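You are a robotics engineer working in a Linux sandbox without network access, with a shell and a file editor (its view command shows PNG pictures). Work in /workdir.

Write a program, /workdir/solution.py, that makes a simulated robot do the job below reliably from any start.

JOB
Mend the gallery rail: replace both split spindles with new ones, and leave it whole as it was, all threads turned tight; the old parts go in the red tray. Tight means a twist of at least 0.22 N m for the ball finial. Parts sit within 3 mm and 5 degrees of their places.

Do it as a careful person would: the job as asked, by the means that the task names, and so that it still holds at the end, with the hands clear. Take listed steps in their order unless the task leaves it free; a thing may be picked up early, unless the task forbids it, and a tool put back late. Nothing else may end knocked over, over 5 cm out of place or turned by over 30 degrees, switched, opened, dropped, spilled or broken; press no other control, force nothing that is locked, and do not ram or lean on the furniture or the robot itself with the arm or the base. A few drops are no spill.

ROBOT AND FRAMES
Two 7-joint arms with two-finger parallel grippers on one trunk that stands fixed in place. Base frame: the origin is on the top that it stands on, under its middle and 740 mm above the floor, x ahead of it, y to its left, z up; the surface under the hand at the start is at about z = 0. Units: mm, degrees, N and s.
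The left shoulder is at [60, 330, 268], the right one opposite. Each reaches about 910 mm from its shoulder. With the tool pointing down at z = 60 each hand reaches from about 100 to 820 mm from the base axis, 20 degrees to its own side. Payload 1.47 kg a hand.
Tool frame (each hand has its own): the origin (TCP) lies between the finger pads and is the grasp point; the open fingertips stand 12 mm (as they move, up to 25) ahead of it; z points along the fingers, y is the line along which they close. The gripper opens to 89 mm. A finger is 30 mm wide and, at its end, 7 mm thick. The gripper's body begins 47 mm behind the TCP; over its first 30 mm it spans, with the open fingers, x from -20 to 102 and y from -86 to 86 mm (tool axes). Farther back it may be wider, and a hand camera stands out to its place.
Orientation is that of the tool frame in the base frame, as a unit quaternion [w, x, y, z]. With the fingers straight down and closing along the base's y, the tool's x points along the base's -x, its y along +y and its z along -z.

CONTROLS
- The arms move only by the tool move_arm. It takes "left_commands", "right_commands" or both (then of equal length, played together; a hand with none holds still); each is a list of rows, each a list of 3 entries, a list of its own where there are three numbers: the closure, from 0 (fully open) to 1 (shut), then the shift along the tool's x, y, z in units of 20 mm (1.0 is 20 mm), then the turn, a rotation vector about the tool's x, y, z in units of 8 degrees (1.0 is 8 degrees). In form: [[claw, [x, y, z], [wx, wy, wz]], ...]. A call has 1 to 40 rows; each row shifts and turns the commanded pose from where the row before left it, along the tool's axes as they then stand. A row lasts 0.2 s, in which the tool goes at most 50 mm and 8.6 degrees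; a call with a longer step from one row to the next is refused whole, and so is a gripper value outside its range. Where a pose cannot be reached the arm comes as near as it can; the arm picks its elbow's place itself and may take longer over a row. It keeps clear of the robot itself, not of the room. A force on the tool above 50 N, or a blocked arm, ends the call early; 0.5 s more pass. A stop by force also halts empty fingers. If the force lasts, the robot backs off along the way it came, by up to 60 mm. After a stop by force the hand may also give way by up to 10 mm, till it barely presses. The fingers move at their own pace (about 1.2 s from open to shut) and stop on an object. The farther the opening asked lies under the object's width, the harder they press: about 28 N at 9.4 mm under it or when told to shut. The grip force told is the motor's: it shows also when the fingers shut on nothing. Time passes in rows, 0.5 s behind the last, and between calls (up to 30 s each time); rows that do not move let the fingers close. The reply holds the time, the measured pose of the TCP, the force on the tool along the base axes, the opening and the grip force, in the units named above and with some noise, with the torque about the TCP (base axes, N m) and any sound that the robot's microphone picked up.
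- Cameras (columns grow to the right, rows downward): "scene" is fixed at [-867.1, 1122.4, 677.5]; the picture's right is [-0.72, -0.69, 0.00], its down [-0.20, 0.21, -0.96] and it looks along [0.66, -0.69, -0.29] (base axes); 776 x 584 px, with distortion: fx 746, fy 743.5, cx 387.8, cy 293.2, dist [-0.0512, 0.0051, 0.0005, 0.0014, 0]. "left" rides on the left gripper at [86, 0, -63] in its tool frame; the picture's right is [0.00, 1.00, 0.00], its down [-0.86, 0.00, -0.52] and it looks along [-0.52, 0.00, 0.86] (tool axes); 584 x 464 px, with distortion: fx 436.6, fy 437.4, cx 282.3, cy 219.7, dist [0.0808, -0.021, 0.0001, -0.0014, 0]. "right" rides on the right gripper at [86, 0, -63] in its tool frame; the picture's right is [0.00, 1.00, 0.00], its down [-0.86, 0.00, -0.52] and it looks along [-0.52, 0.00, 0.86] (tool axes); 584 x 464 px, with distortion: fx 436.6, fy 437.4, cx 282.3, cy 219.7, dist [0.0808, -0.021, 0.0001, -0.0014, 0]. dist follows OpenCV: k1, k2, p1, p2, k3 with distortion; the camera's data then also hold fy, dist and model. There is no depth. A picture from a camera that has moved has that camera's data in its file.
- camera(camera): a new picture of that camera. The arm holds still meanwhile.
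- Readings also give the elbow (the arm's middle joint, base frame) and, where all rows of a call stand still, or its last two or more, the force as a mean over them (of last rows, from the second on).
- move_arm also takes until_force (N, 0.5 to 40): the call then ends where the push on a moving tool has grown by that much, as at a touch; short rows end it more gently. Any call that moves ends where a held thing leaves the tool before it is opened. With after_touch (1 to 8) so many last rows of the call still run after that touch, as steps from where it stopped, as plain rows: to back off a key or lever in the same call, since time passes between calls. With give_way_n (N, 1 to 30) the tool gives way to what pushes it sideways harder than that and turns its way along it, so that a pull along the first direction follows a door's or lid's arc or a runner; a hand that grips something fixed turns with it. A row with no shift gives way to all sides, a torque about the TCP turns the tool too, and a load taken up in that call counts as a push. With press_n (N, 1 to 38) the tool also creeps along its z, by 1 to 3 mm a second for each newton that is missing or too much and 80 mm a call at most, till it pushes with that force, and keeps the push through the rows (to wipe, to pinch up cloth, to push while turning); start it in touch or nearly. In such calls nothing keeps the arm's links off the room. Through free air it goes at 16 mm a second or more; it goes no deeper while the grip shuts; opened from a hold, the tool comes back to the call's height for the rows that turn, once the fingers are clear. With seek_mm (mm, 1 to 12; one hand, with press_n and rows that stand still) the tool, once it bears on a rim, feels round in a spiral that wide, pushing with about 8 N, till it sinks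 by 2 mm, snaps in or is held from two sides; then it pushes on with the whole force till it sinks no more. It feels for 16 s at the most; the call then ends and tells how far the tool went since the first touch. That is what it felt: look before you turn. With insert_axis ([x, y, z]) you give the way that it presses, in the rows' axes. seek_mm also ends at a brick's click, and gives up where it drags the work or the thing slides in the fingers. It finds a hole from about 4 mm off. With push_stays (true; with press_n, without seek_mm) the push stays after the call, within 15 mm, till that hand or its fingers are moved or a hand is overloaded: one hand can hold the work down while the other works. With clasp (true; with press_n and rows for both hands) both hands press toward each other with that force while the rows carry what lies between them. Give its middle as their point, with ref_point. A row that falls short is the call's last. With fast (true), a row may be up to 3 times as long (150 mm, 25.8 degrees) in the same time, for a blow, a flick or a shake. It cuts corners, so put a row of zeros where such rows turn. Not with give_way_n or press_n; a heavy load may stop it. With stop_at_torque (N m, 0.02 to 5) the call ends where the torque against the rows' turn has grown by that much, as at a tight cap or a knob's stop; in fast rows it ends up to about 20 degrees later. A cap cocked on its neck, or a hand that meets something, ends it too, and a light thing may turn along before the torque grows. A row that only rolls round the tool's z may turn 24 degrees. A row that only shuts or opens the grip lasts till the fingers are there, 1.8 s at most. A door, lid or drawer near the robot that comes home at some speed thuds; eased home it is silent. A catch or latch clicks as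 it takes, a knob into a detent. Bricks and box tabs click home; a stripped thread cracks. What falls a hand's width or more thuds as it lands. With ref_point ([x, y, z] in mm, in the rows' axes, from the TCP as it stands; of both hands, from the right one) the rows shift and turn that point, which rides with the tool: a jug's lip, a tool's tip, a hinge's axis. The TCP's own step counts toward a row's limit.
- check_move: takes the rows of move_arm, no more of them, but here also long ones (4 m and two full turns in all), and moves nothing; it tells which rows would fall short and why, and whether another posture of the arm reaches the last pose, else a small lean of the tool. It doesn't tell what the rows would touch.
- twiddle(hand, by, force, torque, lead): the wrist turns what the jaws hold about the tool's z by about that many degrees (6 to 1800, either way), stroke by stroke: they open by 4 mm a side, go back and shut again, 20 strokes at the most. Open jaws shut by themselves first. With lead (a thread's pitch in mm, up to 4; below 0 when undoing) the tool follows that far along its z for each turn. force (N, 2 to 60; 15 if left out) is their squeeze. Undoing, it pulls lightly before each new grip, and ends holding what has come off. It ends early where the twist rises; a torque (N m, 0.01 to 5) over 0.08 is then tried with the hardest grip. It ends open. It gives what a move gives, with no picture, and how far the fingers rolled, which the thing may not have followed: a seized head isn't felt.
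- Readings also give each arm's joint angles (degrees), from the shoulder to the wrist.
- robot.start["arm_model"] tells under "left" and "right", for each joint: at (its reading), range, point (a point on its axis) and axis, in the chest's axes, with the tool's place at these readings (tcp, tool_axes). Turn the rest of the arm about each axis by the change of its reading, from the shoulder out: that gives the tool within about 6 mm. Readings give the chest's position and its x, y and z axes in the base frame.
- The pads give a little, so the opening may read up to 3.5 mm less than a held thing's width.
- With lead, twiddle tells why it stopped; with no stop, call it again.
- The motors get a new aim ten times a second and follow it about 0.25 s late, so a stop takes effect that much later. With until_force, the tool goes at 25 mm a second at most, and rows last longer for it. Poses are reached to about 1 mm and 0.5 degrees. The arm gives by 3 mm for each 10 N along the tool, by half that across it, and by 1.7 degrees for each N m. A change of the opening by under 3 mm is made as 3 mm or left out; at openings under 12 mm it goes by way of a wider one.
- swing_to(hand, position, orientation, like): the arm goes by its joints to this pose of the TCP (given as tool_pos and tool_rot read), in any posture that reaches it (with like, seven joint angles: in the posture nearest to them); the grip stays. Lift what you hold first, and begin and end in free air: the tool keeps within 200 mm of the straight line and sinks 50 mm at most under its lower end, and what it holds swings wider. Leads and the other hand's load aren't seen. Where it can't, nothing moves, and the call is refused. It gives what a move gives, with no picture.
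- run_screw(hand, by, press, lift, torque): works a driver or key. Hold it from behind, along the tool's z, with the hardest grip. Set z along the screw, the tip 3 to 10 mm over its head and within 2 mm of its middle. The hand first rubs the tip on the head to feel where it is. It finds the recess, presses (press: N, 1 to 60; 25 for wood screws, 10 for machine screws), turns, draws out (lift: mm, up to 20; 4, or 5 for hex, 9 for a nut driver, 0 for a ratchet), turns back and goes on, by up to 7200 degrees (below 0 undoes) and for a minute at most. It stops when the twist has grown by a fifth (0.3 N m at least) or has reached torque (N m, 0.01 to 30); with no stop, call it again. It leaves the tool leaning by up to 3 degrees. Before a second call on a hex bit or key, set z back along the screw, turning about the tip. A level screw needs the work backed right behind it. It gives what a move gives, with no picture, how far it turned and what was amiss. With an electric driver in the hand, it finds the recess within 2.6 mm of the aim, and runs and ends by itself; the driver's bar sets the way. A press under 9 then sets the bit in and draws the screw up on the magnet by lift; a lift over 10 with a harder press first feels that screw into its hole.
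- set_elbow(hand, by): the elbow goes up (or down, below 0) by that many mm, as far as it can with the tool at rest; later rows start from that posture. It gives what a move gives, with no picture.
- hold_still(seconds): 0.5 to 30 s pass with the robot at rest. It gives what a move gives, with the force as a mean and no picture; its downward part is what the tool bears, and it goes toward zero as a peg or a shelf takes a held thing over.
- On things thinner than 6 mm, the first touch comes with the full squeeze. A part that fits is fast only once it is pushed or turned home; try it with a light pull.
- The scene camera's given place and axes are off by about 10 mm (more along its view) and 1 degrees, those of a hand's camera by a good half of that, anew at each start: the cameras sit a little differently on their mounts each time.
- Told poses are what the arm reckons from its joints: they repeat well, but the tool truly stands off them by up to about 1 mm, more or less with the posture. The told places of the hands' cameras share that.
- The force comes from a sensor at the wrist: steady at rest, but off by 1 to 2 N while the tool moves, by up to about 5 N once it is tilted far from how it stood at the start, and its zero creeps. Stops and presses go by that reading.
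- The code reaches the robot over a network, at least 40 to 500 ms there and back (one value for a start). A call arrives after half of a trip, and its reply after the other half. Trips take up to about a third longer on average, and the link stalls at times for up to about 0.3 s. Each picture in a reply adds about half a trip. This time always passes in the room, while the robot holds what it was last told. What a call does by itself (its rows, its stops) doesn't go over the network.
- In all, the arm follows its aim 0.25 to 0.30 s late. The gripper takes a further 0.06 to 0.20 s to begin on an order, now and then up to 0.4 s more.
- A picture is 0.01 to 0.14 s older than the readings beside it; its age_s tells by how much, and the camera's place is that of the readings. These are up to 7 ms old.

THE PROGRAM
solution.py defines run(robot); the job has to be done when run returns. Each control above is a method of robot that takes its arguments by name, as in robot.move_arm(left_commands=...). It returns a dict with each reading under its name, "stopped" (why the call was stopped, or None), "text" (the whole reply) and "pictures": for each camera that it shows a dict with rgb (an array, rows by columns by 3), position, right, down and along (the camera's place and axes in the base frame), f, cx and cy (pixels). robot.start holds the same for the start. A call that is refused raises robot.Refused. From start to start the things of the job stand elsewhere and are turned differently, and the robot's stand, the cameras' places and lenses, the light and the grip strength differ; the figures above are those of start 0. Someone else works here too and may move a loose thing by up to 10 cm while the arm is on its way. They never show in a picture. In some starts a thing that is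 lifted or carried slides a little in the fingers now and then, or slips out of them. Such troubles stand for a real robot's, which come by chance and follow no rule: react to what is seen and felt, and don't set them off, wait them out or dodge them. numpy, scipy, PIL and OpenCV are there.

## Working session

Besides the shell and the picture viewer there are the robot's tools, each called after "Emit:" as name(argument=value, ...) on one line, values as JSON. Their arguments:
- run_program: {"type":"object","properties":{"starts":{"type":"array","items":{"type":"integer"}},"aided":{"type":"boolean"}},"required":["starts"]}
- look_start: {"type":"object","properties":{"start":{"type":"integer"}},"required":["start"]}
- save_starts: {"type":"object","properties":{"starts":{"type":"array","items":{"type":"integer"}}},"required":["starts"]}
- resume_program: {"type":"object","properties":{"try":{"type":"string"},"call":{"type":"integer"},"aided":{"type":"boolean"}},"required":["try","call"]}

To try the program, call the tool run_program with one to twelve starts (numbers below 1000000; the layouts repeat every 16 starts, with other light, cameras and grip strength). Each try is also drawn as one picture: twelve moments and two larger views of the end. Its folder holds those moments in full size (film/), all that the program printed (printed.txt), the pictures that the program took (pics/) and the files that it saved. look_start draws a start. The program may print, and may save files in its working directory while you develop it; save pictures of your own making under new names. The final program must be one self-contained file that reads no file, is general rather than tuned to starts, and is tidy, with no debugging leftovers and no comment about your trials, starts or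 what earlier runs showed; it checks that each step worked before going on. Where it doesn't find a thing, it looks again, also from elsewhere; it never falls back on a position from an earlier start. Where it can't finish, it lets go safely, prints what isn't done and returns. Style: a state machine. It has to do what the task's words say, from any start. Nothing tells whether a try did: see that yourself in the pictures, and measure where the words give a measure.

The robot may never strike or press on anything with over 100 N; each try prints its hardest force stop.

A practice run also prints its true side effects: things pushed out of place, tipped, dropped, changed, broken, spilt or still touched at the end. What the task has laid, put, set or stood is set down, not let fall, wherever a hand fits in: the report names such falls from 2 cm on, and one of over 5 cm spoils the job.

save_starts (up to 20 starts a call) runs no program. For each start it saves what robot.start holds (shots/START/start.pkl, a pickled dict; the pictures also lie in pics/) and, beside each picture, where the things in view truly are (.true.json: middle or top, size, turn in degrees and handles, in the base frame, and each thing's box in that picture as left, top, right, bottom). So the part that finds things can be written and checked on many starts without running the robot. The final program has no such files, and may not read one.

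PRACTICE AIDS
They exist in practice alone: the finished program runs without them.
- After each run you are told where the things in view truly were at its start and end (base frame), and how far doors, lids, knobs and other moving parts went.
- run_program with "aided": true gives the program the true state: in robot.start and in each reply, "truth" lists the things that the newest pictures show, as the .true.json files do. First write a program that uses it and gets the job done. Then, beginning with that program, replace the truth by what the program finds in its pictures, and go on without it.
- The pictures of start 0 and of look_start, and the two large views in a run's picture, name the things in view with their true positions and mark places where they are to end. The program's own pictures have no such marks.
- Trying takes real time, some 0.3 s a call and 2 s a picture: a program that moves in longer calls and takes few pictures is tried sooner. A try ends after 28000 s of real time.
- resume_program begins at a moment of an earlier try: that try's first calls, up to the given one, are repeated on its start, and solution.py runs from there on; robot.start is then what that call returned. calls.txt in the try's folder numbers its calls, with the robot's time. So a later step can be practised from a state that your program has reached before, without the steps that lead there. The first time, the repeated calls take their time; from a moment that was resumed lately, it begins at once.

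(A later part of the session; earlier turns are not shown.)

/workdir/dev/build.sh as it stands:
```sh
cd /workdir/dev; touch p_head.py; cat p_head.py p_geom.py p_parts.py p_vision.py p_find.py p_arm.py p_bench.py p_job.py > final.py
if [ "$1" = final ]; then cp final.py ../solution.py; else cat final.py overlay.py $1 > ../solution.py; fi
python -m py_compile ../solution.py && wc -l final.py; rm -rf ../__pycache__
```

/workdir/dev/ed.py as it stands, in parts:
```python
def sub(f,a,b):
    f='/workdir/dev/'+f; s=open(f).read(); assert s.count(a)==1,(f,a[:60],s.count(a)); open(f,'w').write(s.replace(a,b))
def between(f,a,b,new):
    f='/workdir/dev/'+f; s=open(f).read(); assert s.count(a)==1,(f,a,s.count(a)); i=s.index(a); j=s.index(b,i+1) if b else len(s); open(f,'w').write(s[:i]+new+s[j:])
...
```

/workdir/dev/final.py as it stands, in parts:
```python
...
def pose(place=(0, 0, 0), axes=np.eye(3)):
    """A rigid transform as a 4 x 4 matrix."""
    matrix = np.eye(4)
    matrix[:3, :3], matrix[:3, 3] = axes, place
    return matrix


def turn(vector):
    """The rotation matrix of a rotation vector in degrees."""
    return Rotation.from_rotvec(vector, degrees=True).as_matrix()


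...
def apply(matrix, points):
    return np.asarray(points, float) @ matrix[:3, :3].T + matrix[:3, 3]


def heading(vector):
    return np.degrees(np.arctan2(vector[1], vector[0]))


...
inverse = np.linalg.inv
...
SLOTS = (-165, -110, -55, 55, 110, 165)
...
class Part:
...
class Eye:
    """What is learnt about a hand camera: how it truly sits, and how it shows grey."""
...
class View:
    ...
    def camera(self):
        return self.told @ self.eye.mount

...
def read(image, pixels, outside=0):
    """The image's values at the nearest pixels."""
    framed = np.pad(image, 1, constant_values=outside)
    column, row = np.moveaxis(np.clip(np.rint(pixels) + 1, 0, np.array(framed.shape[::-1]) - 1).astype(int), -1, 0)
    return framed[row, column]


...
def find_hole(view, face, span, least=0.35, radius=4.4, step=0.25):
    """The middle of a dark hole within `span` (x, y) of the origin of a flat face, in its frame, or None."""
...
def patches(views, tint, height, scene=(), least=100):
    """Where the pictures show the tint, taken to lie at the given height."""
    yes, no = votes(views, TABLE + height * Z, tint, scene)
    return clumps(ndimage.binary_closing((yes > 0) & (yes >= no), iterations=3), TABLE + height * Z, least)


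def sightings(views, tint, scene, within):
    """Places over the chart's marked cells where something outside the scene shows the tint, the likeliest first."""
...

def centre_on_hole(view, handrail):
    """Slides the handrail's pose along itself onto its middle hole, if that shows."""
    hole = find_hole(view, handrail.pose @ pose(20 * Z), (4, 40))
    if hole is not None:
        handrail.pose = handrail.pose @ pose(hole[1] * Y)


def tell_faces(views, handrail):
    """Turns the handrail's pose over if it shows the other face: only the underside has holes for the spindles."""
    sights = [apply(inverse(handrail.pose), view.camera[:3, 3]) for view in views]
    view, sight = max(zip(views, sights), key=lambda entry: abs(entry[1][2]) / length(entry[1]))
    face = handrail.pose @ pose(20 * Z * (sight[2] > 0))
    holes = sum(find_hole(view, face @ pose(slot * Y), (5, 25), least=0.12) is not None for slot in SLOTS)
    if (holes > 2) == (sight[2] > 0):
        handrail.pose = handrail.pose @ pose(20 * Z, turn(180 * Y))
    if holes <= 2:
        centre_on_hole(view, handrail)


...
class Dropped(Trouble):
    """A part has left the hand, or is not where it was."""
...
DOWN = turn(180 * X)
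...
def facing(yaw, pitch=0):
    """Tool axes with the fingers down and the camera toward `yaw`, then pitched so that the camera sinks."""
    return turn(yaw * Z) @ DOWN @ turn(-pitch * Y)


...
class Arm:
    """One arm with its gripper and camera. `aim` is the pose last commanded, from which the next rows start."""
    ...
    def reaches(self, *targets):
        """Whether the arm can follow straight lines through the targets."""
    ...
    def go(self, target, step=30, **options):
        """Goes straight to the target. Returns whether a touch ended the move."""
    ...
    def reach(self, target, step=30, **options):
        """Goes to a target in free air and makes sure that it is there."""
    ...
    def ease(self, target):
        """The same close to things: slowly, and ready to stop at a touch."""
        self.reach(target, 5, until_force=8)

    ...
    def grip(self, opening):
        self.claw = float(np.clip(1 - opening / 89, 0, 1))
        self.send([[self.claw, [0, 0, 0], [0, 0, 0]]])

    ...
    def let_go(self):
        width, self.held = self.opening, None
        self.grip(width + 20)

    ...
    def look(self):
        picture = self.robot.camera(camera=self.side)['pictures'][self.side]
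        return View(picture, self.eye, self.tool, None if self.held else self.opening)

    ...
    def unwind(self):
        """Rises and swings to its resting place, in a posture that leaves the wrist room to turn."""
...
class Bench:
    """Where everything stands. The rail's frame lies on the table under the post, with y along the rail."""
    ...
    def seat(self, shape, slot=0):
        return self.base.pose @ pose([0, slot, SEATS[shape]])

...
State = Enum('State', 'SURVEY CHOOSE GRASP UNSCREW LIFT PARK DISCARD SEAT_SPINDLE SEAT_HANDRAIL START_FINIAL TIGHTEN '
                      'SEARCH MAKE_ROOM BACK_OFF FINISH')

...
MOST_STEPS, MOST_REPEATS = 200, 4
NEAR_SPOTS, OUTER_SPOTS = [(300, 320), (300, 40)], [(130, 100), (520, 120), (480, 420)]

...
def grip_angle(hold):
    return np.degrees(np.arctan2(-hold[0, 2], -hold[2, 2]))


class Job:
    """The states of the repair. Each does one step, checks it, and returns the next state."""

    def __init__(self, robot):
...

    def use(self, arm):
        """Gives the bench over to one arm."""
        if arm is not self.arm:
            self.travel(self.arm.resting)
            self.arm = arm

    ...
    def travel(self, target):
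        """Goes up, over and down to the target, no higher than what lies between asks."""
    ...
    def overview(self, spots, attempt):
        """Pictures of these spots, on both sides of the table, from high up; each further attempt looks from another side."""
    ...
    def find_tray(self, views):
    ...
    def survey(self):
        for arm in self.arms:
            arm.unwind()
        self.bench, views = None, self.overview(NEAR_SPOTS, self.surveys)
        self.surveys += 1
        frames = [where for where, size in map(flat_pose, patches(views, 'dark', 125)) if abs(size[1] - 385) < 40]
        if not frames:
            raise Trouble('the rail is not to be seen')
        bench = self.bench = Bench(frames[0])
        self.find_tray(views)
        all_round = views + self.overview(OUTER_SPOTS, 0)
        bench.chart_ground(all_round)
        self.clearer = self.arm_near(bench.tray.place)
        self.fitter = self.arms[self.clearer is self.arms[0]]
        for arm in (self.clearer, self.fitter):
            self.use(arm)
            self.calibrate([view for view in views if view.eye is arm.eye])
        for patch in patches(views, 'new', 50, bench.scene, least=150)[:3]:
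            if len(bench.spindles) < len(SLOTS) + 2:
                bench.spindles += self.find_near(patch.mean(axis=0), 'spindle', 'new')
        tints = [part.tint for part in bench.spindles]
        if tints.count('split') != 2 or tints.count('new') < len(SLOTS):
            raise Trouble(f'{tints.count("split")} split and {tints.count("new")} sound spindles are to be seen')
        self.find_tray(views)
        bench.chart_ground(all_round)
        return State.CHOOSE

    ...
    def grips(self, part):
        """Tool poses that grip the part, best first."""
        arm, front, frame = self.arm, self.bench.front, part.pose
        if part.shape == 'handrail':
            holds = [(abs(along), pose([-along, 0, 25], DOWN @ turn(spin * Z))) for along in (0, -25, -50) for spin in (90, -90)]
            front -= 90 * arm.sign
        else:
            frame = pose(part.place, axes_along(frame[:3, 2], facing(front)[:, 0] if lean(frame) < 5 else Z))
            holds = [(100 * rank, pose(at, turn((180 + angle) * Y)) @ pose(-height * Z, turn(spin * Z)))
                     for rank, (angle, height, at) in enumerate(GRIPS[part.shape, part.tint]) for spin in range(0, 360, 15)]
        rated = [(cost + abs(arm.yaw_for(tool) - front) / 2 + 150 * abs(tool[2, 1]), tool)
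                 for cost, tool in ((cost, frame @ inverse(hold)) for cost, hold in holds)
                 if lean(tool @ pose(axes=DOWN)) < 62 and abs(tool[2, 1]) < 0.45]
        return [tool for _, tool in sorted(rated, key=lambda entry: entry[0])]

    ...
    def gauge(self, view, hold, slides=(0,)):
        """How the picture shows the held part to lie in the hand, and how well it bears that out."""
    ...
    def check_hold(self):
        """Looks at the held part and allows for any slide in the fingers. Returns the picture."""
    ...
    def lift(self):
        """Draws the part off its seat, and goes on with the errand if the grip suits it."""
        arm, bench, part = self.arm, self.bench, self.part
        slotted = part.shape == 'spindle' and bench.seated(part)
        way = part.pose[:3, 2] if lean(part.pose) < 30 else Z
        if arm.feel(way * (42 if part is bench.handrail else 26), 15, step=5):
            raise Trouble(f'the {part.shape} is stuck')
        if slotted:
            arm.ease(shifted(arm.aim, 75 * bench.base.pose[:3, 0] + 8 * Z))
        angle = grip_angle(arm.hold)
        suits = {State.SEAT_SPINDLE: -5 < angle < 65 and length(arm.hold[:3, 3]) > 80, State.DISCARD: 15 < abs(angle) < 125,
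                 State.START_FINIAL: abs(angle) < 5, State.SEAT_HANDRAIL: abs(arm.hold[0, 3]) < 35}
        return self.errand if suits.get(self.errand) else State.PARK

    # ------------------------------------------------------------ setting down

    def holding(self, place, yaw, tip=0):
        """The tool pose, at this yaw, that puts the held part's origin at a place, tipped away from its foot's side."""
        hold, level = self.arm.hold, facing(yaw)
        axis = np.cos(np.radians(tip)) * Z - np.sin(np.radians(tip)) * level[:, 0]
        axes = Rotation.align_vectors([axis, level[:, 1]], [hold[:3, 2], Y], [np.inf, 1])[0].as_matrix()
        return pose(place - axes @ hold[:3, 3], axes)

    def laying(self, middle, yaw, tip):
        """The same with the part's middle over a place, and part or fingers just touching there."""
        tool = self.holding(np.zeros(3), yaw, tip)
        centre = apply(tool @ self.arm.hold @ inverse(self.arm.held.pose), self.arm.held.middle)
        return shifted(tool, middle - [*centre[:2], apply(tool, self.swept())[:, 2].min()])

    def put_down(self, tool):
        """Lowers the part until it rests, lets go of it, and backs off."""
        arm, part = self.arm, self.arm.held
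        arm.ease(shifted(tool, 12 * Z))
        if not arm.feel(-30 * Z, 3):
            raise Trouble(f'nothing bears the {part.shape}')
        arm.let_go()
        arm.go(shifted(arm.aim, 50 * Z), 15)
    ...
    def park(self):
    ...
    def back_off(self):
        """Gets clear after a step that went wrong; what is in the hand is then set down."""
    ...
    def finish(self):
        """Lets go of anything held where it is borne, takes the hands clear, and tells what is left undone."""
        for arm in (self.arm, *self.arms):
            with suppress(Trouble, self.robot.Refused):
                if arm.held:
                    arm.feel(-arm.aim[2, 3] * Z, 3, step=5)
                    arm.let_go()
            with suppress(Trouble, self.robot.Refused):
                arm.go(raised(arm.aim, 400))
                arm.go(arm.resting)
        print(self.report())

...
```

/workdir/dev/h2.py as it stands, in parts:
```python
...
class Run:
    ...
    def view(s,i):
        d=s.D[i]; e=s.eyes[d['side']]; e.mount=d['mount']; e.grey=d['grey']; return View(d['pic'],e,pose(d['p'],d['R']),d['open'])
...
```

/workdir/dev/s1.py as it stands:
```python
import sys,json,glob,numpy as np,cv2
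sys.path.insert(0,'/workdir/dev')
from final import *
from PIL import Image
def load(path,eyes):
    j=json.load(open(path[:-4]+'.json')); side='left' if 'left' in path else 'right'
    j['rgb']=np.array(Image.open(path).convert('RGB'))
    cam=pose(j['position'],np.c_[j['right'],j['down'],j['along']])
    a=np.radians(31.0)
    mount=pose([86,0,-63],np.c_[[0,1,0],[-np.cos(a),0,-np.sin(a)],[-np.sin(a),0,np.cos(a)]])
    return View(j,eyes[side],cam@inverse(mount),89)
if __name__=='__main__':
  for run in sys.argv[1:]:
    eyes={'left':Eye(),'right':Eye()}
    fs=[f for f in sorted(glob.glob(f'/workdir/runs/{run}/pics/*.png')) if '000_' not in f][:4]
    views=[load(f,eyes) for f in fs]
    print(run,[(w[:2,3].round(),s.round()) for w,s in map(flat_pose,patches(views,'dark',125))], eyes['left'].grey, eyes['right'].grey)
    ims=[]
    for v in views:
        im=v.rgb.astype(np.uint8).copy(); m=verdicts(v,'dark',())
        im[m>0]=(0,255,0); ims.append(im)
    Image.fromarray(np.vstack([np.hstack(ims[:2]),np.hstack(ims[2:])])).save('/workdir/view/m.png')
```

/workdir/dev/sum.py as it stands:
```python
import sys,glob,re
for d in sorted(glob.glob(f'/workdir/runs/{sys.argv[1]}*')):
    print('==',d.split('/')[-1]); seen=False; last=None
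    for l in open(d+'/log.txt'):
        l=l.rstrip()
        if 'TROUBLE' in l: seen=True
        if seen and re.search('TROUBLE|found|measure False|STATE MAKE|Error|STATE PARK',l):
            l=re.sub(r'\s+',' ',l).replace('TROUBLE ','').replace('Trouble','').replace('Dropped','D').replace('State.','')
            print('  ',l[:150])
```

View /workdir/view/m.png

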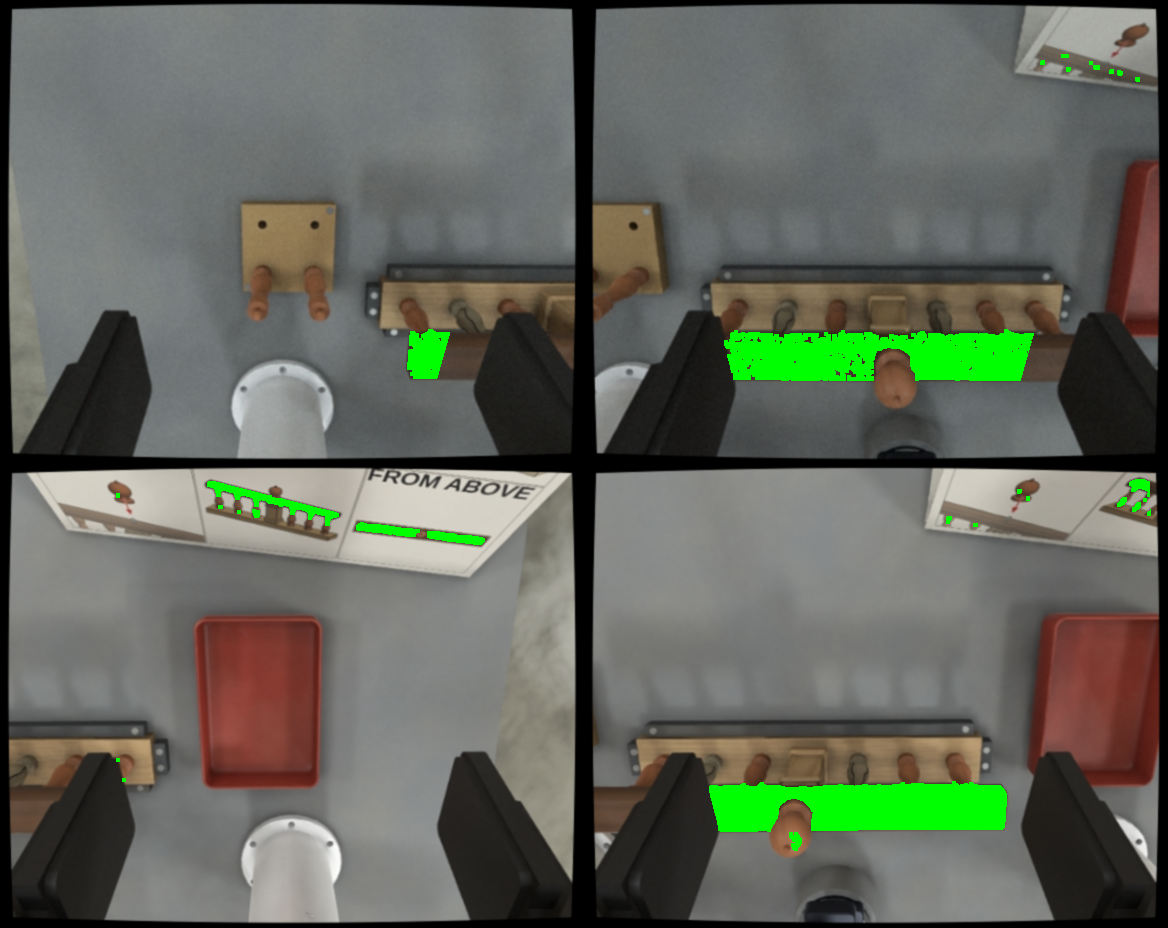

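```bash
cd /workdir && cat > dev/s2.py <<'EOF'
import sys
from s1 import *
for run in sys.argv[1:]:
    eyes={'left':Eye(),'right':Eye()}
    fs=[f for f in sorted(glob.glob(f'/workdir/runs/{run}/pics/*.png')) if '000_' not in f]
    fs=fs[:4]+fs[8:14] if '40' in run else fs[:10]
    views=[load(f,eyes) for f in fs]
    P=[(w,s) for w,s in map(flat_pose,patches(views,'dark',125))]
    print(run,[(w[:2,3].round(),round(heading(w[:,0]),1),s.round()) for w,s in P])
    b=Bench(P[0][0])
    print('  tray',[(w[:2,3].round(),s.round()) for w,s in map(flat_pose,patches(views,'red',38,least=3000))])
    b.base.pose=pose([205,{'32':-25,'33':-25,'40':25,'27':75}[run[-2:]],0]); b=Bench(b.base.pose)
    b.spindles=[Part('spindle','new',b.seat('spindle',s)) for s in SLOTS]
    print('  spares',[(p.mean(axis=0).round(),len(p)) for p in patches(views,'new',50,b.scene,least=50)], [(p.mean(axis=0).round(),len(p)) for p in patches(views[:4],'new',50,b.scene,least=150)])
    print('  sight',[p.round() for p in sightings(views,'new',b.scene,b.ground<80)])
EOF
cd dev && python s2.py 021_start32 021_start33 021_start27 021_start40; cd ..; cat dev/inj.py; grep -l "left the tool" runs/*/log.txt | xargs grep -c "left the tool" | tr '\n' ' '
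```

```text
021_start32 [(array([214., -24.]), np.float64(1.2), array([ 52., 373.]))]
  tray [(array([ 292., -329.]), array([142., 204.]))]
  spares [(array([239., 243.,  50.]), 285), (array([238., 298.,  50.]), 261), (array([204.,  34.,  50.]), 144), (array([172.,  -7.,  50.]), 95), (array([ 215., -174.,   50.]), 63)] [(array([240., 297.,  50.]), 377), (array([237., 246.,  50.]), 338)]
  sight [array([246., 302.,  48.]), array([246., 248.,  68.]), array([219.,  -4., 152.]), array([198.,  41.,  16.])]
021_start33 [(array([202., -32.]), np.float64(-1.7), array([ 55., 385.])), (array([ 475., -309.]), np.float64(-8.4), array([24., 81.]))]
  tray [(array([ 275., -345.]), array([138., 206.]))]
  spares [(array([235., 295.,  50.]), 284), (array([236., 240.,  50.]), 247), (array([180.,  31.,  50.]), 56)] [(array([236., 294.,  50.]), 395), (array([234., 240.,  50.]), 331)]
  sight [array([240., 296.,  56.]), array([240., 242.,  80.])]
021_start27 [(array([205.,  74.]), np.float64(0.0), array([ 66., 380.])), (array([ 631., -396.]), np.float64(-7.0), array([ 10., 141.]))]
  tray [(array([ 287., -247.]), array([146., 206.]))]
  spares [(array([243., 401.,  50.]), 347), (array([244., 345.,  50.]), 314), (array([174.,  77.,  50.]), 173)] [(array([237., 401.,  50.]), 243), (array([237., 344.,  50.]), 237), (array([169.,  74.,  50.]), 206)]
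  sight [array([246., 398.,  40.]), array([246., 344.,  48.]), array([222.,  62., 136.]), array([234., 398.,  16.]), array([240., 344.,  16.])]
021_start40 [(array([211.,  25.]), np.float64(1.7), array([ 57., 378.])), (array([ 463., -315.]), np.float64(-13.2), array([17., 90.]))]
  tray [(array([ 290., -290.]), array([152., 208.]))]
  spares [(array([235., 289.,  50.]), 307), (array([239., 349.,  50.]), 304), (array([182.,  27.,  50.]), 220), (array([189., -31.,  50.]), 65)] [(array([236., 290.,  50.]), 435), (array([234., 347.,  50.]), 245), (array([167.,  18.,  50.]), 217)]
  sight [array([240., 290.,  56.]), array([246., 344.,  48.])]


# ======== DEV: drops on purpose, to practise recovery
_INJ = dict(rng=None, done=set(), left=None, P=dict(handrail=0.6, split=0.4, new=0.6, finial=0.5))
_send = Arm.send
def _inj_send(arm, rows, **o):
    job = _T.get('job'); I = _INJ
    if I['rng'] is None: I['rng'] = np.random.default_rng(int(_tm.time() * 1000) % 2**31)
    if not arm.held or _T['state'] in ('GRASP', 'UNSCREW', 'TIGHTEN'):
        I['left'] = None; return _send(arm, rows, **o)
    part = arm.held; kind = part.tint if part.shape == 'spindle' else part.shape
    key = (id(part), job.errand)
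    if key not in I['done']:
        I['done'].add(key)
        I['left'] = I['rng'].uniform(10, dict(handrail=330, split=480, new=380, finial=480)[kind]) if I['rng'].random() < I['P'][kind] else None
    if I['left'] is not None and 'press_n' not in o:
        for k, row in enumerate(rows):
            I['left'] -= 20 * length(row[1])
            if I['left'] < 0:
                I['left'] = None; claw = 1 - (arm.opening + 9) / 89
                rows = rows[:k] + [[claw, r[1], r[2]] for r in rows[k:k + 3]] + [[claw, [0, 0, 0], [0, 0, 0]]] * 2
                _log('INJECT', kind, job.errand); o.pop('until_force', None)
                arm.note(arm.robot.move_arm(**{arm.side + '_commands': rows[:40]}, **o)); arm.resync(); arm.claw = claw
                raise Dropped(f'(injected) {kind} at {arm.tool[:3, 3].round()}')
    return _send(arm, rows, **o)
Arm.send = _inj_send
runs/010_start13/log.txt:1 runs/010_start8/log.txt:1 runs/013_start13/log.txt:1 runs/013_start3/log.txt:1 runs/013_start8/log.txt:1 runs/017_start8/log.txt:2 runs/020_start1/log.txt:1 runs/020_start8/log.txt:1 
```

```bash
cd /workdir && cp solution.py dev/good_021.py && cat dev/ed.py && cat > dev/x2.py <<'EOF'


def run(robot):
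    L, R = Arm(robot, 'left'), Arm(robot, 'right')
    for arm in (L, R): arm.unwind()
    ok = []
    for x, z in product((330, 400, 470, 540), (360, 440, 520, 600)):
        offer = pose([x, 0, z], turn(-90 * X) @ facing(0))
        take = offer @ pose([50, 0, 30], turn(180 * X))
        a = L.reaches(pose([x, 100, 400], facing(0)), offer, offer @ pose(-120 * Z))
        b = R.reaches(take @ pose(-120 * Z), take, pose([x, -100, 400], facing(0)))
        print(x, z, a, b, end=' | ')
        if a and b: ok.append((abs(x - 430) + abs(z - 480), x, z))
    _, x, z = min(ok)
    offer = pose([x, 0, z], turn(-90 * X) @ facing(0)); take = offer @ pose([50, 0, 30], turn(180 * X))
    L.grip(39); R.grip(60)
    L.reach(offer); R.reach(take @ pose(-120 * Z)); R.look(); R.ease(take); R.look(); L.look()
    r = robot.hold_still(seconds=0.5)
    print(x, z, R.tool[:3, 3], take[:3, 3], r['left_joint angles'], r['right_joint angles'], r['left_elbow'], r['right_elbow'])
EOF
cat dev/final.py dev/x2.py > solution.py
```

```text
def sub(f,a,b):
    f='/workdir/dev/'+f; s=open(f).read(); assert s.count(a)==1,(f,a[:60],s.count(a)); open(f,'w').write(s.replace(a,b))
def between(f,a,b,new):
    f='/workdir/dev/'+f; s=open(f).read(); assert s.count(a)==1,(f,a,s.count(a)); i=s.index(a); j=s.index(b,i+1) if b else len(s); open(f,'w').write(s[:i]+new+s[j:])
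A,J,B,F,V,P,G='p_arm.py p_job.py p_bench.py p_find.py p_vision.py p_parts.py p_geom.py'.split()
```

Emit:
run_program(starts=[0], aided=true)

```text
start 0: the program ran to its end; ended at 41 s after 45 calls; force stops 0; side effects: none; picture: runs/022_start0/film.png
truly, at the start (base frame, mm): turned spindle middle [205.0, 140.0, 67.0], turned -90.0 degrees; turned spindle middle [242.0, 303.0, 65.0], turned -90.0 degrees; turned spindle middle [205.0, 30.0, 67.0], turned -90.0 degrees; turned spindle middle [242.0, 247.0, 65.0], turned -90.0 degrees; turned spindle middle [205.0, -135.0, 67.0], turned -90.0 degrees; turned spindle middle [205.0, -190.0, 67.0], turned -90.0 degrees; handrail middle [205.0, -25.0, 122.0], turned -90.0 degrees; ball finial middle [205.0, -25.0, 157.0], turned -90.0 degrees; split spindle middle [205.0, 85.0, 67.0], turned -90.0 degrees; split spindle middle [205.0, -80.0, 67.0], turned -90.0 degrees; rail leaflet middle [522.0, -345.0, 133.0], turned -79.0 degrees; gallery rail base middle [205.0, -25.0, 72.0], turned -90.0 degrees; red tray middle [275.0, -345.0, 20.0], turned -90.0 degrees
truly, at the end (base frame, mm): turned spindle middle [205.0, 140.0, 67.0], turned -90.0 degrees; turned spindle middle [242.0, 303.0, 65.0], turned -90.0 degrees; turned spindle middle [205.0, 30.0, 67.0], turned -90.0 degrees; turned spindle middle [242.0, 247.0, 65.0], turned -90.0 degrees; turned spindle middle [205.0, -135.0, 67.0], turned -90.0 degrees; turned spindle middle [205.0, -190.0, 67.0], turned -90.0 degrees; handrail middle [205.0, -25.0, 122.0], turned -90.0 degrees; ball finial middle [205.0, -25.0, 157.0], turned -90.0 degrees; split spindle middle [205.0, 85.0, 67.0], turned -90.0 degrees; split spindle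 middle [205.0, -80.0, 67.0], turned -90.0 degrees
330 360 True True | 330 440 True True | 330 520 True True | 330 600 True True | 400 360 True True | 400 440 True True | 400 520 True True | 400 600 True True | 470 360 True True | 470 440 True True | 470 520 True True | 470 600 True True | 540 360 True True | 540 440 True True | 540 520 True True | 540 600 True True | 400 440 [450.3 -30.  439. ] [450. -30. 440.] [39.7, -22.0, -18.8, 137.5, 94.2, 67.2, -28.5] [16.6, -12.7, -6.5, 130.2, 93.6, 80.0, -27.7] [22.0, 384.1, 558.0] [48.9, -339.8, 565.0]
```

View /workdir/runs/022_start0/film.png

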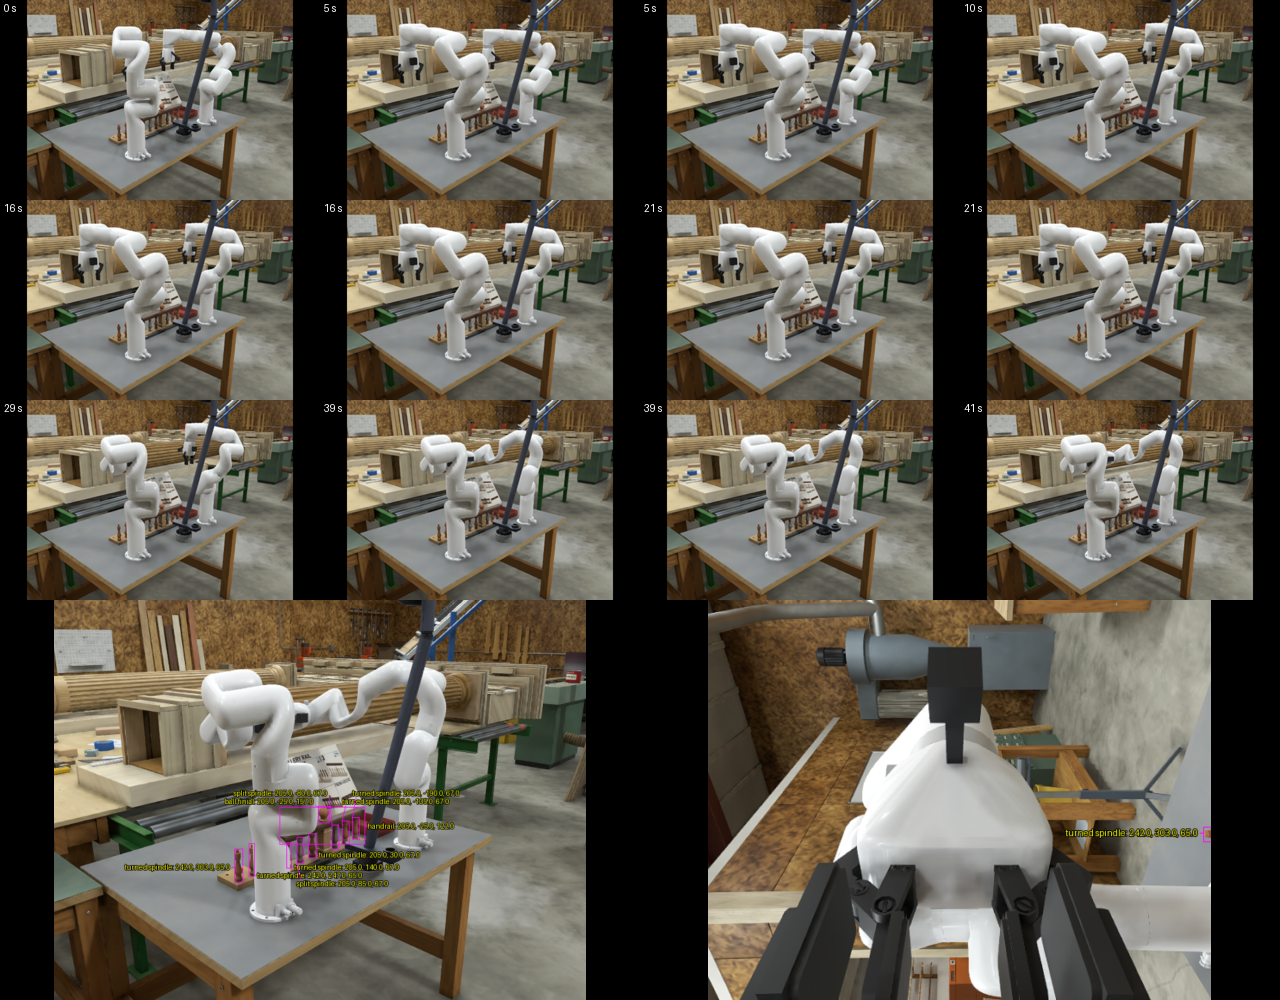

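```bash
cd /workdir && cat > /tmp/e.py <<'EOF'
exec(open('/workdir/dev/ed.py').read())
sub(J,"""        self.surveys += 1
        frames = [where for where, size in map(flat_pose, patches(views, 'dark', 125)) if abs(size[1] - 385) < 40]
""","""        all_round = views + self.overview(OUTER_SPOTS, 0)
        self.surveys += 1
        frames = [where for where, size in map(flat_pose, patches(all_round, 'dark', 125)) if abs(size[1] - 385) < 40]
""")
sub(J,"""        self.find_tray(views)
        all_round = views + self.overview(OUTER_SPOTS, 0)
""","""        self.find_tray(views)
""")
sub(J,"'SEARCH MAKE_ROOM BACK_OFF FINISH'","'SEARCH MAKE_ROOM TURN_OVER BACK_OFF FINISH'")
sub(J,"""            holds = [(abs(along), pose([-along, 0, 25], DOWN @ turn(spin * Z))) for along in (0, -25, -50) for spin in (90, -90)]
""","""            holds = [(along, pose([along, 0, depth], face @ turn(spin * Z)))
                     for depth, face in ((25, DOWN), (5, np.eye(3))) for along in (0, 25, 50) for spin in (90, -90)]
""")
sub(J,"""    return np.degrees(np.arctan2(-hold[0, 2], -hold[2, 2]))
""","""    return np.degrees(np.arctan2(-hold[0, 2], -hold[2, 2]))


def upside_down(hold):
    return abs(grip_angle(hold)) > 150
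""")
sub(J,"""        angle = grip_angle(arm.hold)
        suits =""","""        if upside_down(arm.hold):
            return State.TURN_OVER
        angle = grip_angle(arm.hold)
        suits =""")
sub(J,"""        return self.errand if suits.get(self.errand) else State.PARK
""","""        return self.errand if suits.get(self.errand) else State.PARK

    def turn_over(self):
        \"\"\"Passes a handrail that lay upside down to the other hand, which takes it from its top.\"\"\"
        giver, taker = self.arm, self.other(self.arm)
        self.travel(pose(HANDOVER, facing(0)))
        self.check_hold()
        try:
            giver.reach(pose(HANDOVER, turn(-90 * giver.sign * X) @ facing(0)))
            tool = giver.tool @ pose([50, 0, giver.hold[2, 3] + 25], DOWN)
            taker.grip(64)
            taker.reach(tool @ pose(-120 * Z))
            taker.ease(tool)
            taker.take(giver.held)
            self.arm = taker
        finally:
            idle = self.other(self.arm)
            idle.let_go()
            idle.go(idle.aim @ pose(-120 * Z), 15)
            idle.unwind()
        self.arm.reach(pose(HANDOVER, facing(0)))
        self.gauged = self.gauge(self.arm.look(), self.arm.hold)
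        return State.PARK
""")
sub(J,"""    def use(self, arm):""","""    def other(self, arm):
        return self.arms[arm is self.arms[0]]

    def use(self, arm):""")
sub(J,"self.fitter = self.arms[self.clearer is self.arms[0]]","self.fitter = self.other(self.clearer)")
sub(J,"NEAR_SPOTS, OUTER_SPOTS = [","HANDOVER = (420, 0, 460)\nNEAR_SPOTS, OUTER_SPOTS = [")
sub(J,"""        axis = np.cos(np.radians(tip)) * Z - np.sin(np.radians(tip)) * level[:, 0]
""","""        axis = -Z if upside_down(hold) else np.cos(np.radians(tip)) * Z - np.sin(np.radians(tip)) * level[:, 0]
""")
sub(J,"""        for arm in (self.arm, *self.arms):
""","""        with suppress(Trouble, self.robot.Refused):
            if self.arm.held and self.back_off() is State.PARK:
                self.park()
        for arm in (self.arm, *self.arms):
""")
between(F,"def centre_on_hole","def tell_faces",'''def centre_on_hole(view, handrail):
    """Slides the handrail's pose along itself onto the hole in its top, if that shows."""
    top = handrail.pose @ pose(20 * Z)
    hole = find_hole(view, top, (4, 40))
    if hole is not None and apply(inverse(top), view.camera[:3, 3])[2] > 0:
        handrail.pose = handrail.pose @ pose(hole[1] * Y)


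''')
sub(F,"""    if holes <= 2:
        centre_on_hole(view, handrail)""","""    centre_on_hole(view, handrail)""")
EOF
python /tmp/e.py && cat > dev/flip.py <<'EOF'


# ======== DEV: turn the handrail over when first lifted, then forget where it is
_lift = Job.lift; _F = {}
def _flip_lift(s):
    r = _lift(s)
    if s.part is s.bench.handrail and not _F:
        _F['x'] = 1; _z = s.arm.hold[2, 3]; _F['fix'] = True
        return State.TURN_OVER
    return r
Job.lift = _flip_lift
_ease = Arm.ease
def _flip_ease(arm, target):
    if _T['state'] == 'TURN_OVER' and _F.get('fix'):
        _F['fix'] = False; target = target @ pose(20 * Z)
    return _ease(arm, target)
Arm.ease = _flip_ease
_park = Job.park
def _flip_park(s):
    up = upside_down(s.arm.hold); r = _park(s)
    if up: raise Dropped('(dev) forget the handrail')
    return r
Job.park = _flip_park
EOF
sh dev/build.sh flip.py
```

```text
1398 final.py
```

Emit:
run_program(starts=[0,8,5], aided=true)

```text
start 0: the program ran to its end; ended at 1229 s after 545 calls; force stops 0; side effects: none; picture: runs/023_start0/film.png
truly, at the start (base frame, mm): turned spindle middle [205.0, 140.0, 67.0], turned -90.0 degrees; turned spindle middle [242.0, 303.0, 65.0], turned -90.0 degrees; turned spindle middle [205.0, 30.0, 67.0], turned -90.0 degrees; turned spindle middle [242.0, 247.0, 65.0], turned -90.0 degrees; turned spindle middle [205.0, -135.0, 67.0], turned -90.0 degrees; turned spindle middle [205.0, -190.0, 67.0], turned -90.0 degrees; handrail middle [205.0, -25.0, 122.0], turned -90.0 degrees; ball finial middle [205.0, -25.0, 157.0], turned -90.0 degrees; split spindle middle [205.0, 85.0, 67.0], turned -90.0 degrees; split spindle middle [205.0, -80.0, 67.0], turned -90.0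 degrees; rail leaflet middle [522.0, -345.0, 133.0], turned -79.0 degrees; gallery rail base middle [205.0, -25.0, 72.0], turned -90.0 degrees; red tray middle [275.0, -345.0, 20.0], turned -90.0 degrees
truly, at the end (base frame, mm): turned spindle middle [205.0, 140.0, 67.0], turned -90.0 degrees; turned spindle middle [205.0, -80.0, 67.0], turned -90.0 degrees; turned spindle middle [205.0, 30.0, 67.0], turned -90.0 degrees; turned spindle middle [205.0, 85.0, 67.0], turned -89.0 degrees; turned spindle middle [205.0, -135.0, 67.0], turned -90.0 degrees; turned spindle middle [206.0, -190.0, 67.0], turned -90.0 degrees; handrail middle [206.0, -25.0, 122.0], turned -90.0 degrees; ball finial middle [205.0, -25.0, 157.0], turned -103.0 degrees; split spindle middle [281.0, -315.0, 15.0], turned 90.0 degrees; split spindle middle [281.0, -368.0, 15.0], turned 89.0 degrees; scrap tray top [275.0, -345.0, 4.0], turned -90.0 degrees; rail leaflet middle [522.0, -345.0, 133.0], turned -79.0 degrees; red tray middle [275.0, -345.0, 20.0], turned -90.0 degrees
truly, parts that move: near roller conveyor number twenty-seven roller turns from 0 (shut) to 360 (open) degrees: 0 at the start, 0 to 0 on the way, 0 at the end
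PARK: (dev) forget the handrail
The rail is mended.

start 8: the program ran to its end; ended at 1122 s after 496 calls; force stops 0; side effects: none; picture: runs/023_start8/film.png
truly, at the start (base frame, mm): turned spindle middle [205.0, 190.0, 67.0], turned -90.0 degrees; turned spindle middle [242.0, 353.0, 65.0], turned -90.0 degrees; turned spindle middle [205.0, 80.0, 67.0], turned -90.0 degrees; turned spindle middle [242.0, 297.0, 65.0], turned -90.0 degrees; turned spindle middle [205.0, -85.0, 67.0], turned -90.0 degrees; turned spindle middle [205.0, -140.0, 67.0], turned -90.0 degrees; handrail middle [205.0, 25.0, 122.0], turned -90.0 degrees; ball finial middle [205.0, 25.0, 157.0], turned -90.0 degrees; split spindle middle [205.0, 135.0, 67.0], turned -90.0 degrees; split spindle middle [205.0, -30.0, 67.0], turned -90.0 degrees; scrap tray top [275.0, -295.0, 4.0], turned -90.0 degrees; rail leaflet middle [528.0, -320.0, 133.0], turned -97.0 degrees; gallery rail base middle [205.0, 25.0, 72.0], turned -90.0 degrees; red tray middle [275.0, -295.0, 20.0], turned -90.0 degrees
truly, at the end (base frame, mm): turned spindle middle [204.0, 191.0, 67.0], turned -90.0 degrees; turned spindle middle [205.0, -29.0, 67.0], turned -89.0 degrees; turned spindle middle [205.0, 80.0, 67.0], turned -90.0 degrees; turned spindle middle [204.0, 135.0, 67.0], turned -100.0 degrees; turned spindle middle [205.0, -85.0, 67.0], turned -90.0 degrees; turned spindle middle [205.0, -140.0, 67.0], turned -90.0 degrees; handrail middle [204.0, 25.0, 122.0], turned -90.0 degrees; ball finial middle [205.0, 25.0, 157.0], turned -57.0 degrees; split spindle middle [280.0, -266.0, 15.0], turned 92.0 degrees; split spindle middle [280.0, -319.0, 15.0], turned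 91.0 degrees; scrap tray top [275.0, -295.0, 4.0], turned -90.0 degrees; rail leaflet middle [528.0, -320.0, 133.0], turned -97.0 degrees; red tray middle [275.0, -295.0, 20.0], turned -90.0 degrees
truly, parts that move: near roller conveyor number twenty-seven roller turns from 0 (shut) to 360 (open) degrees: 0 at the start, 0 to 0 on the way, 0 at the end
PARK: (dev) forget the handrail
The rail is mended.

start 5: the program ran to its end; ended at 1352 s after 755 calls; force stops 0; side effects: none; picture: runs/023_start5/film.png
truly, at the start (base frame, mm): turned spindle middle [205.0, 240.0, 67.0], turned -90.0 degrees; turned spindle middle [242.0, 403.0, 65.0], turned -90.0 degrees; turned spindle middle [205.0, 130.0, 67.0], turned -90.0 degrees; turned spindle middle [242.0, 347.0, 65.0], turned -90.0 degrees; turned spindle middle [205.0, -35.0, 67.0], turned -90.0 degrees; turned spindle middle [205.0, -90.0, 67.0], turned -90.0 degrees; handrail middle [205.0, 75.0, 122.0], turned -90.0 degrees; ball finial middle [205.0, 75.0, 157.0], turned -90.0 degrees; split spindle middle [205.0, 185.0, 67.0], turned -90.0 degrees; split spindle middle [205.0, 20.0, 67.0], turned -90.0 degrees; scrap tray top [275.0, -245.0, 4.0], turned -90.0 degrees; gallery rail base middle [205.0, 75.0, 72.0], turned -90.0 degrees; rail leaflet middle [556.0, -185.0, 133.0], turned -92.0 degrees; red tray middle [275.0, -245.0, 20.0], turned -90.0 degrees
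truly, at the end (base frame, mm): turned spindle middle [204.0, 240.0, 67.0], turned -90.0 degrees; turned spindle middle [205.0, 20.0, 67.0], turned 75.0 degrees; turned spindle middle [205.0, 130.0, 67.0], turned -90.0 degrees; turned spindle middle [205.0, 185.0, 67.0], turned -90.0 degrees; turned spindle middle [205.0, -35.0, 67.0], turned -90.0 degrees; turned spindle middle [205.0, -90.0, 67.0], turned -90.0 degrees; handrail middle [204.0, 75.0, 122.0], turned -90.0 degrees; ball finial middle [205.0, 75.0, 157.0], turned -49.0 degrees; split spindle middle [283.0, -215.0, 15.0], turned 91.0 degrees; split spindle middle [284.0, -264.0, 15.0], turned 89.0 degrees; scrap tray top [275.0, -245.0, 4.0], turned -90.0 degrees; red tray middle [275.0, -245.0, 20.0], turned -90.0 degrees
truly, parts that move: near roller conveyor number twenty-seven roller turns from 0 (shut) to 360 (open) degrees: 0 at the start, 0 to 0 on the way, 0 at the end
PARK: (dev) forget the handrail
SEAT_SPINDLE: the spindle slipped out of the left hand
LIFT: the handrail slipped out of the left hand
The rail is mended.
```

```bash
cd /workdir; awk '/STATE TURN_OVER/{f=1} /STATE CHOOSE|STATE SEARCH/{f=0} f' runs/023_start0/log.txt | cut -c1-170 | tail -42; python dev/sum.py 023_start5; grep cpu runs/023*/log.txt
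```

```text
[454]    look 36
[454]  measure True handrail/dark mid=[340.  -45.    9.3] lean=169.9 cover 1.00
[872] STATE TURN_OVER ('handrail', 'dark') State.SEAT_HANDRAIL
[875]    move l [343.1 -44.6 326.4] yaw -90 pitch 0 F [ 0.7  0.5 -1.9] o 38.8 q4,7 102.0 -38.0  
[875]    TRUE handra[343, -45, 311] y90 t180
[878]    move l [419.9  -0.1 459. ] yaw -0 pitch 0 F [ 0.4  0.7 -1.6] o 38.8 q4,7 67.0 45.0  
[878]    TRUE handra[421, 0, 444] y180 t179
[878]    look 92
[878]  gauge 0.87 [-0.7 -0.5  4.1] angle 179.9
[878]  hold [0.  0.  6.8] angle -180.0 handrail/dark mid=[419.9  -0.1 442.2] lean=179.8 ERR=[-1.1 -0.1 -2.8] t179
[882]    move l [420.1   0.5 458.7] yaw 0 pitch 0 F [ 0.2  0.6 -1.9] o 38.8 q4,7 132.0 -25.0  
[884]    move r [ 299.8 -429.8  399.3] yaw -0 pitch 0 F [-0.4  0.  -0.9] o 64.0 q4,7 118.0 31.0  
[887]    move r [ 470.4 -150.6  457.5] yaw -0 pitch 1 F [ 0.4 -0.1 -1.4] o 64.0 q4,7 131.0 32.0  
[893]    move r [471.  -31.4 458.3] yaw -0 pitch 1 F [ 0.4 -0.9 -1.1] o 64.0 q4,7 132.0 32.0 {'until_force': 8} 
[895]    move r [470.8 -31.6 458.8] yaw -0 pitch 1 F [ 0.1 -1.1  0.4] o 39.2 q4,7 132.0 32.0  
[897]    move l [420.2  -0.  459.3] yaw 0 pitch 0 F [ 0.5  0.8 -0.1] o 58.4 q4,7 132.0 -25.0  
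[897]    TRUE handra[421, -14, 458] y180 t91
[899]    move l [420.2 120.2 459.7] yaw 0 pitch 0 F [ 0.3  0.5 -0.1] o 58.4 q4,7 134.0 -24.0  
[900]    move l [420.  120.2 459.7] yaw 0 pitch 0 F [ 0.   0.8 -0.2] o 58.4 q4,7 134.0 -24.0  
[903]    swin l [299.4 430.8 400.2] yaw 0 pitch 0 F [ 1.   0.3 -0.1] o 58.4 q4,7 122.0 -6.0  
[907]    move r [421.2  -0.3 460.3] yaw -0 pitch 0 F [-0.1  0.  -2.6] o 39.2 q4,7 66.0 57.0  
[907]    TRUE handra[370, 0, 444] y180 t1
[907]    look 93
[907]  gauge 0.96 [-50.1   0.2  26.3] angle 0.2
[907] STATE PARK ('handrail', 'dark') State.SEAT_HANDRAIL
[911]    move r [353.8   5.9 185.6] yaw 74 pitch -0 F [-0.3 -0.3 -2.5] o 39.2 q4,7 124.0 4.0  
[911]    TRUE handra[341, -44, 168] y-106 t1
[913]    move r [339.8   6.9  55.5] yaw 90 pitch 0 F [-0.3  0.2 -2.4] o 39.2 q4,7 131.0 -2.0  
[913]    TRUE handra[341, -45, 38] y-90 t1
[913]    TRUE turned[205, 140, 67] y-90 t0
[913]    look 94
[913]  gauge 0.95 [-49.    0.3  26.8] angle 0.1
[913]  hold [-50.9   0.3  25.1] angle -0.1 handrail/dark mid=[339.8 -43.9  40.4] lean=0.2 ERR=[-1.2  1.1  2.4] t1
[915]    move r [340.    7.1  37.5] yaw 90 pitch -0 F [-0.5  0.  -2.5] o 39.2 q4,7 131.0 -0.0 {'until_force': 8} 
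[915]    TRUE handra[341, -45, 20] y-90 t1
[918]    move r [340.5   7.9  27.7] yaw 90 pitch -0 F [-0.2  0.1 -0.9] o 38.8 q4,7 130.0 0.0 {'until_force': 3} stopped in row 8 (right hand): the force on the tool chang
[918]    TRUE turned[205, 30, 67] y-90 t0 handra[342, -44, 10] y-90 t1
[919]    move r [340.8   6.9  27.7] yaw 90 pitch -0 F [-0.6 -0.1 -0.9] o 58.4 q4,7 131.0 0.0  
[919]    TRUE turned[205, -135, 67] y-90 t0 turned[205, -190, 67] y-90 t0
[921]    move r [339.7   6.5  77.7] yaw 90 pitch -0 F [-0.5  0.  -1.1] o 58.4 q4,7 131.0 -4.0  
[921]    look 95
[921]  measure True handrail/dark mid=[340.  -44.8  11.2] lean=0.0 ERR=[-2.  -0.8  1.2] t0 cover 1.00
== 023_start5
   [724] D('the spindle slipped out of the left hand')
   [791] found [282. 20. 32.] ['spindle/new mid=[288. 19.5 27. ] lean=91.2 ERR=[ 1. -0.5 1. ] t91']
   [837] STATE PARK ('spindle', 'new') SEAT_SPINDLE
   [962] STATE PARK ('handrail', 'dark') SEAT_HANDRAIL
   [1017] D('the handrail slipped out of the left hand')
   [1079] found [366. 80. 24.] ['handrail/dark mid=[354.6 78.3 9.4] lean=0.1 ERR=[-0.4 0.3 -0.6] t0']
runs/023_start0/log.txt:[1229] cpu 38
runs/023_start5/log.txt:[1352] cpu 53
runs/023_start8/log.txt:[1122] cpu 36
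```

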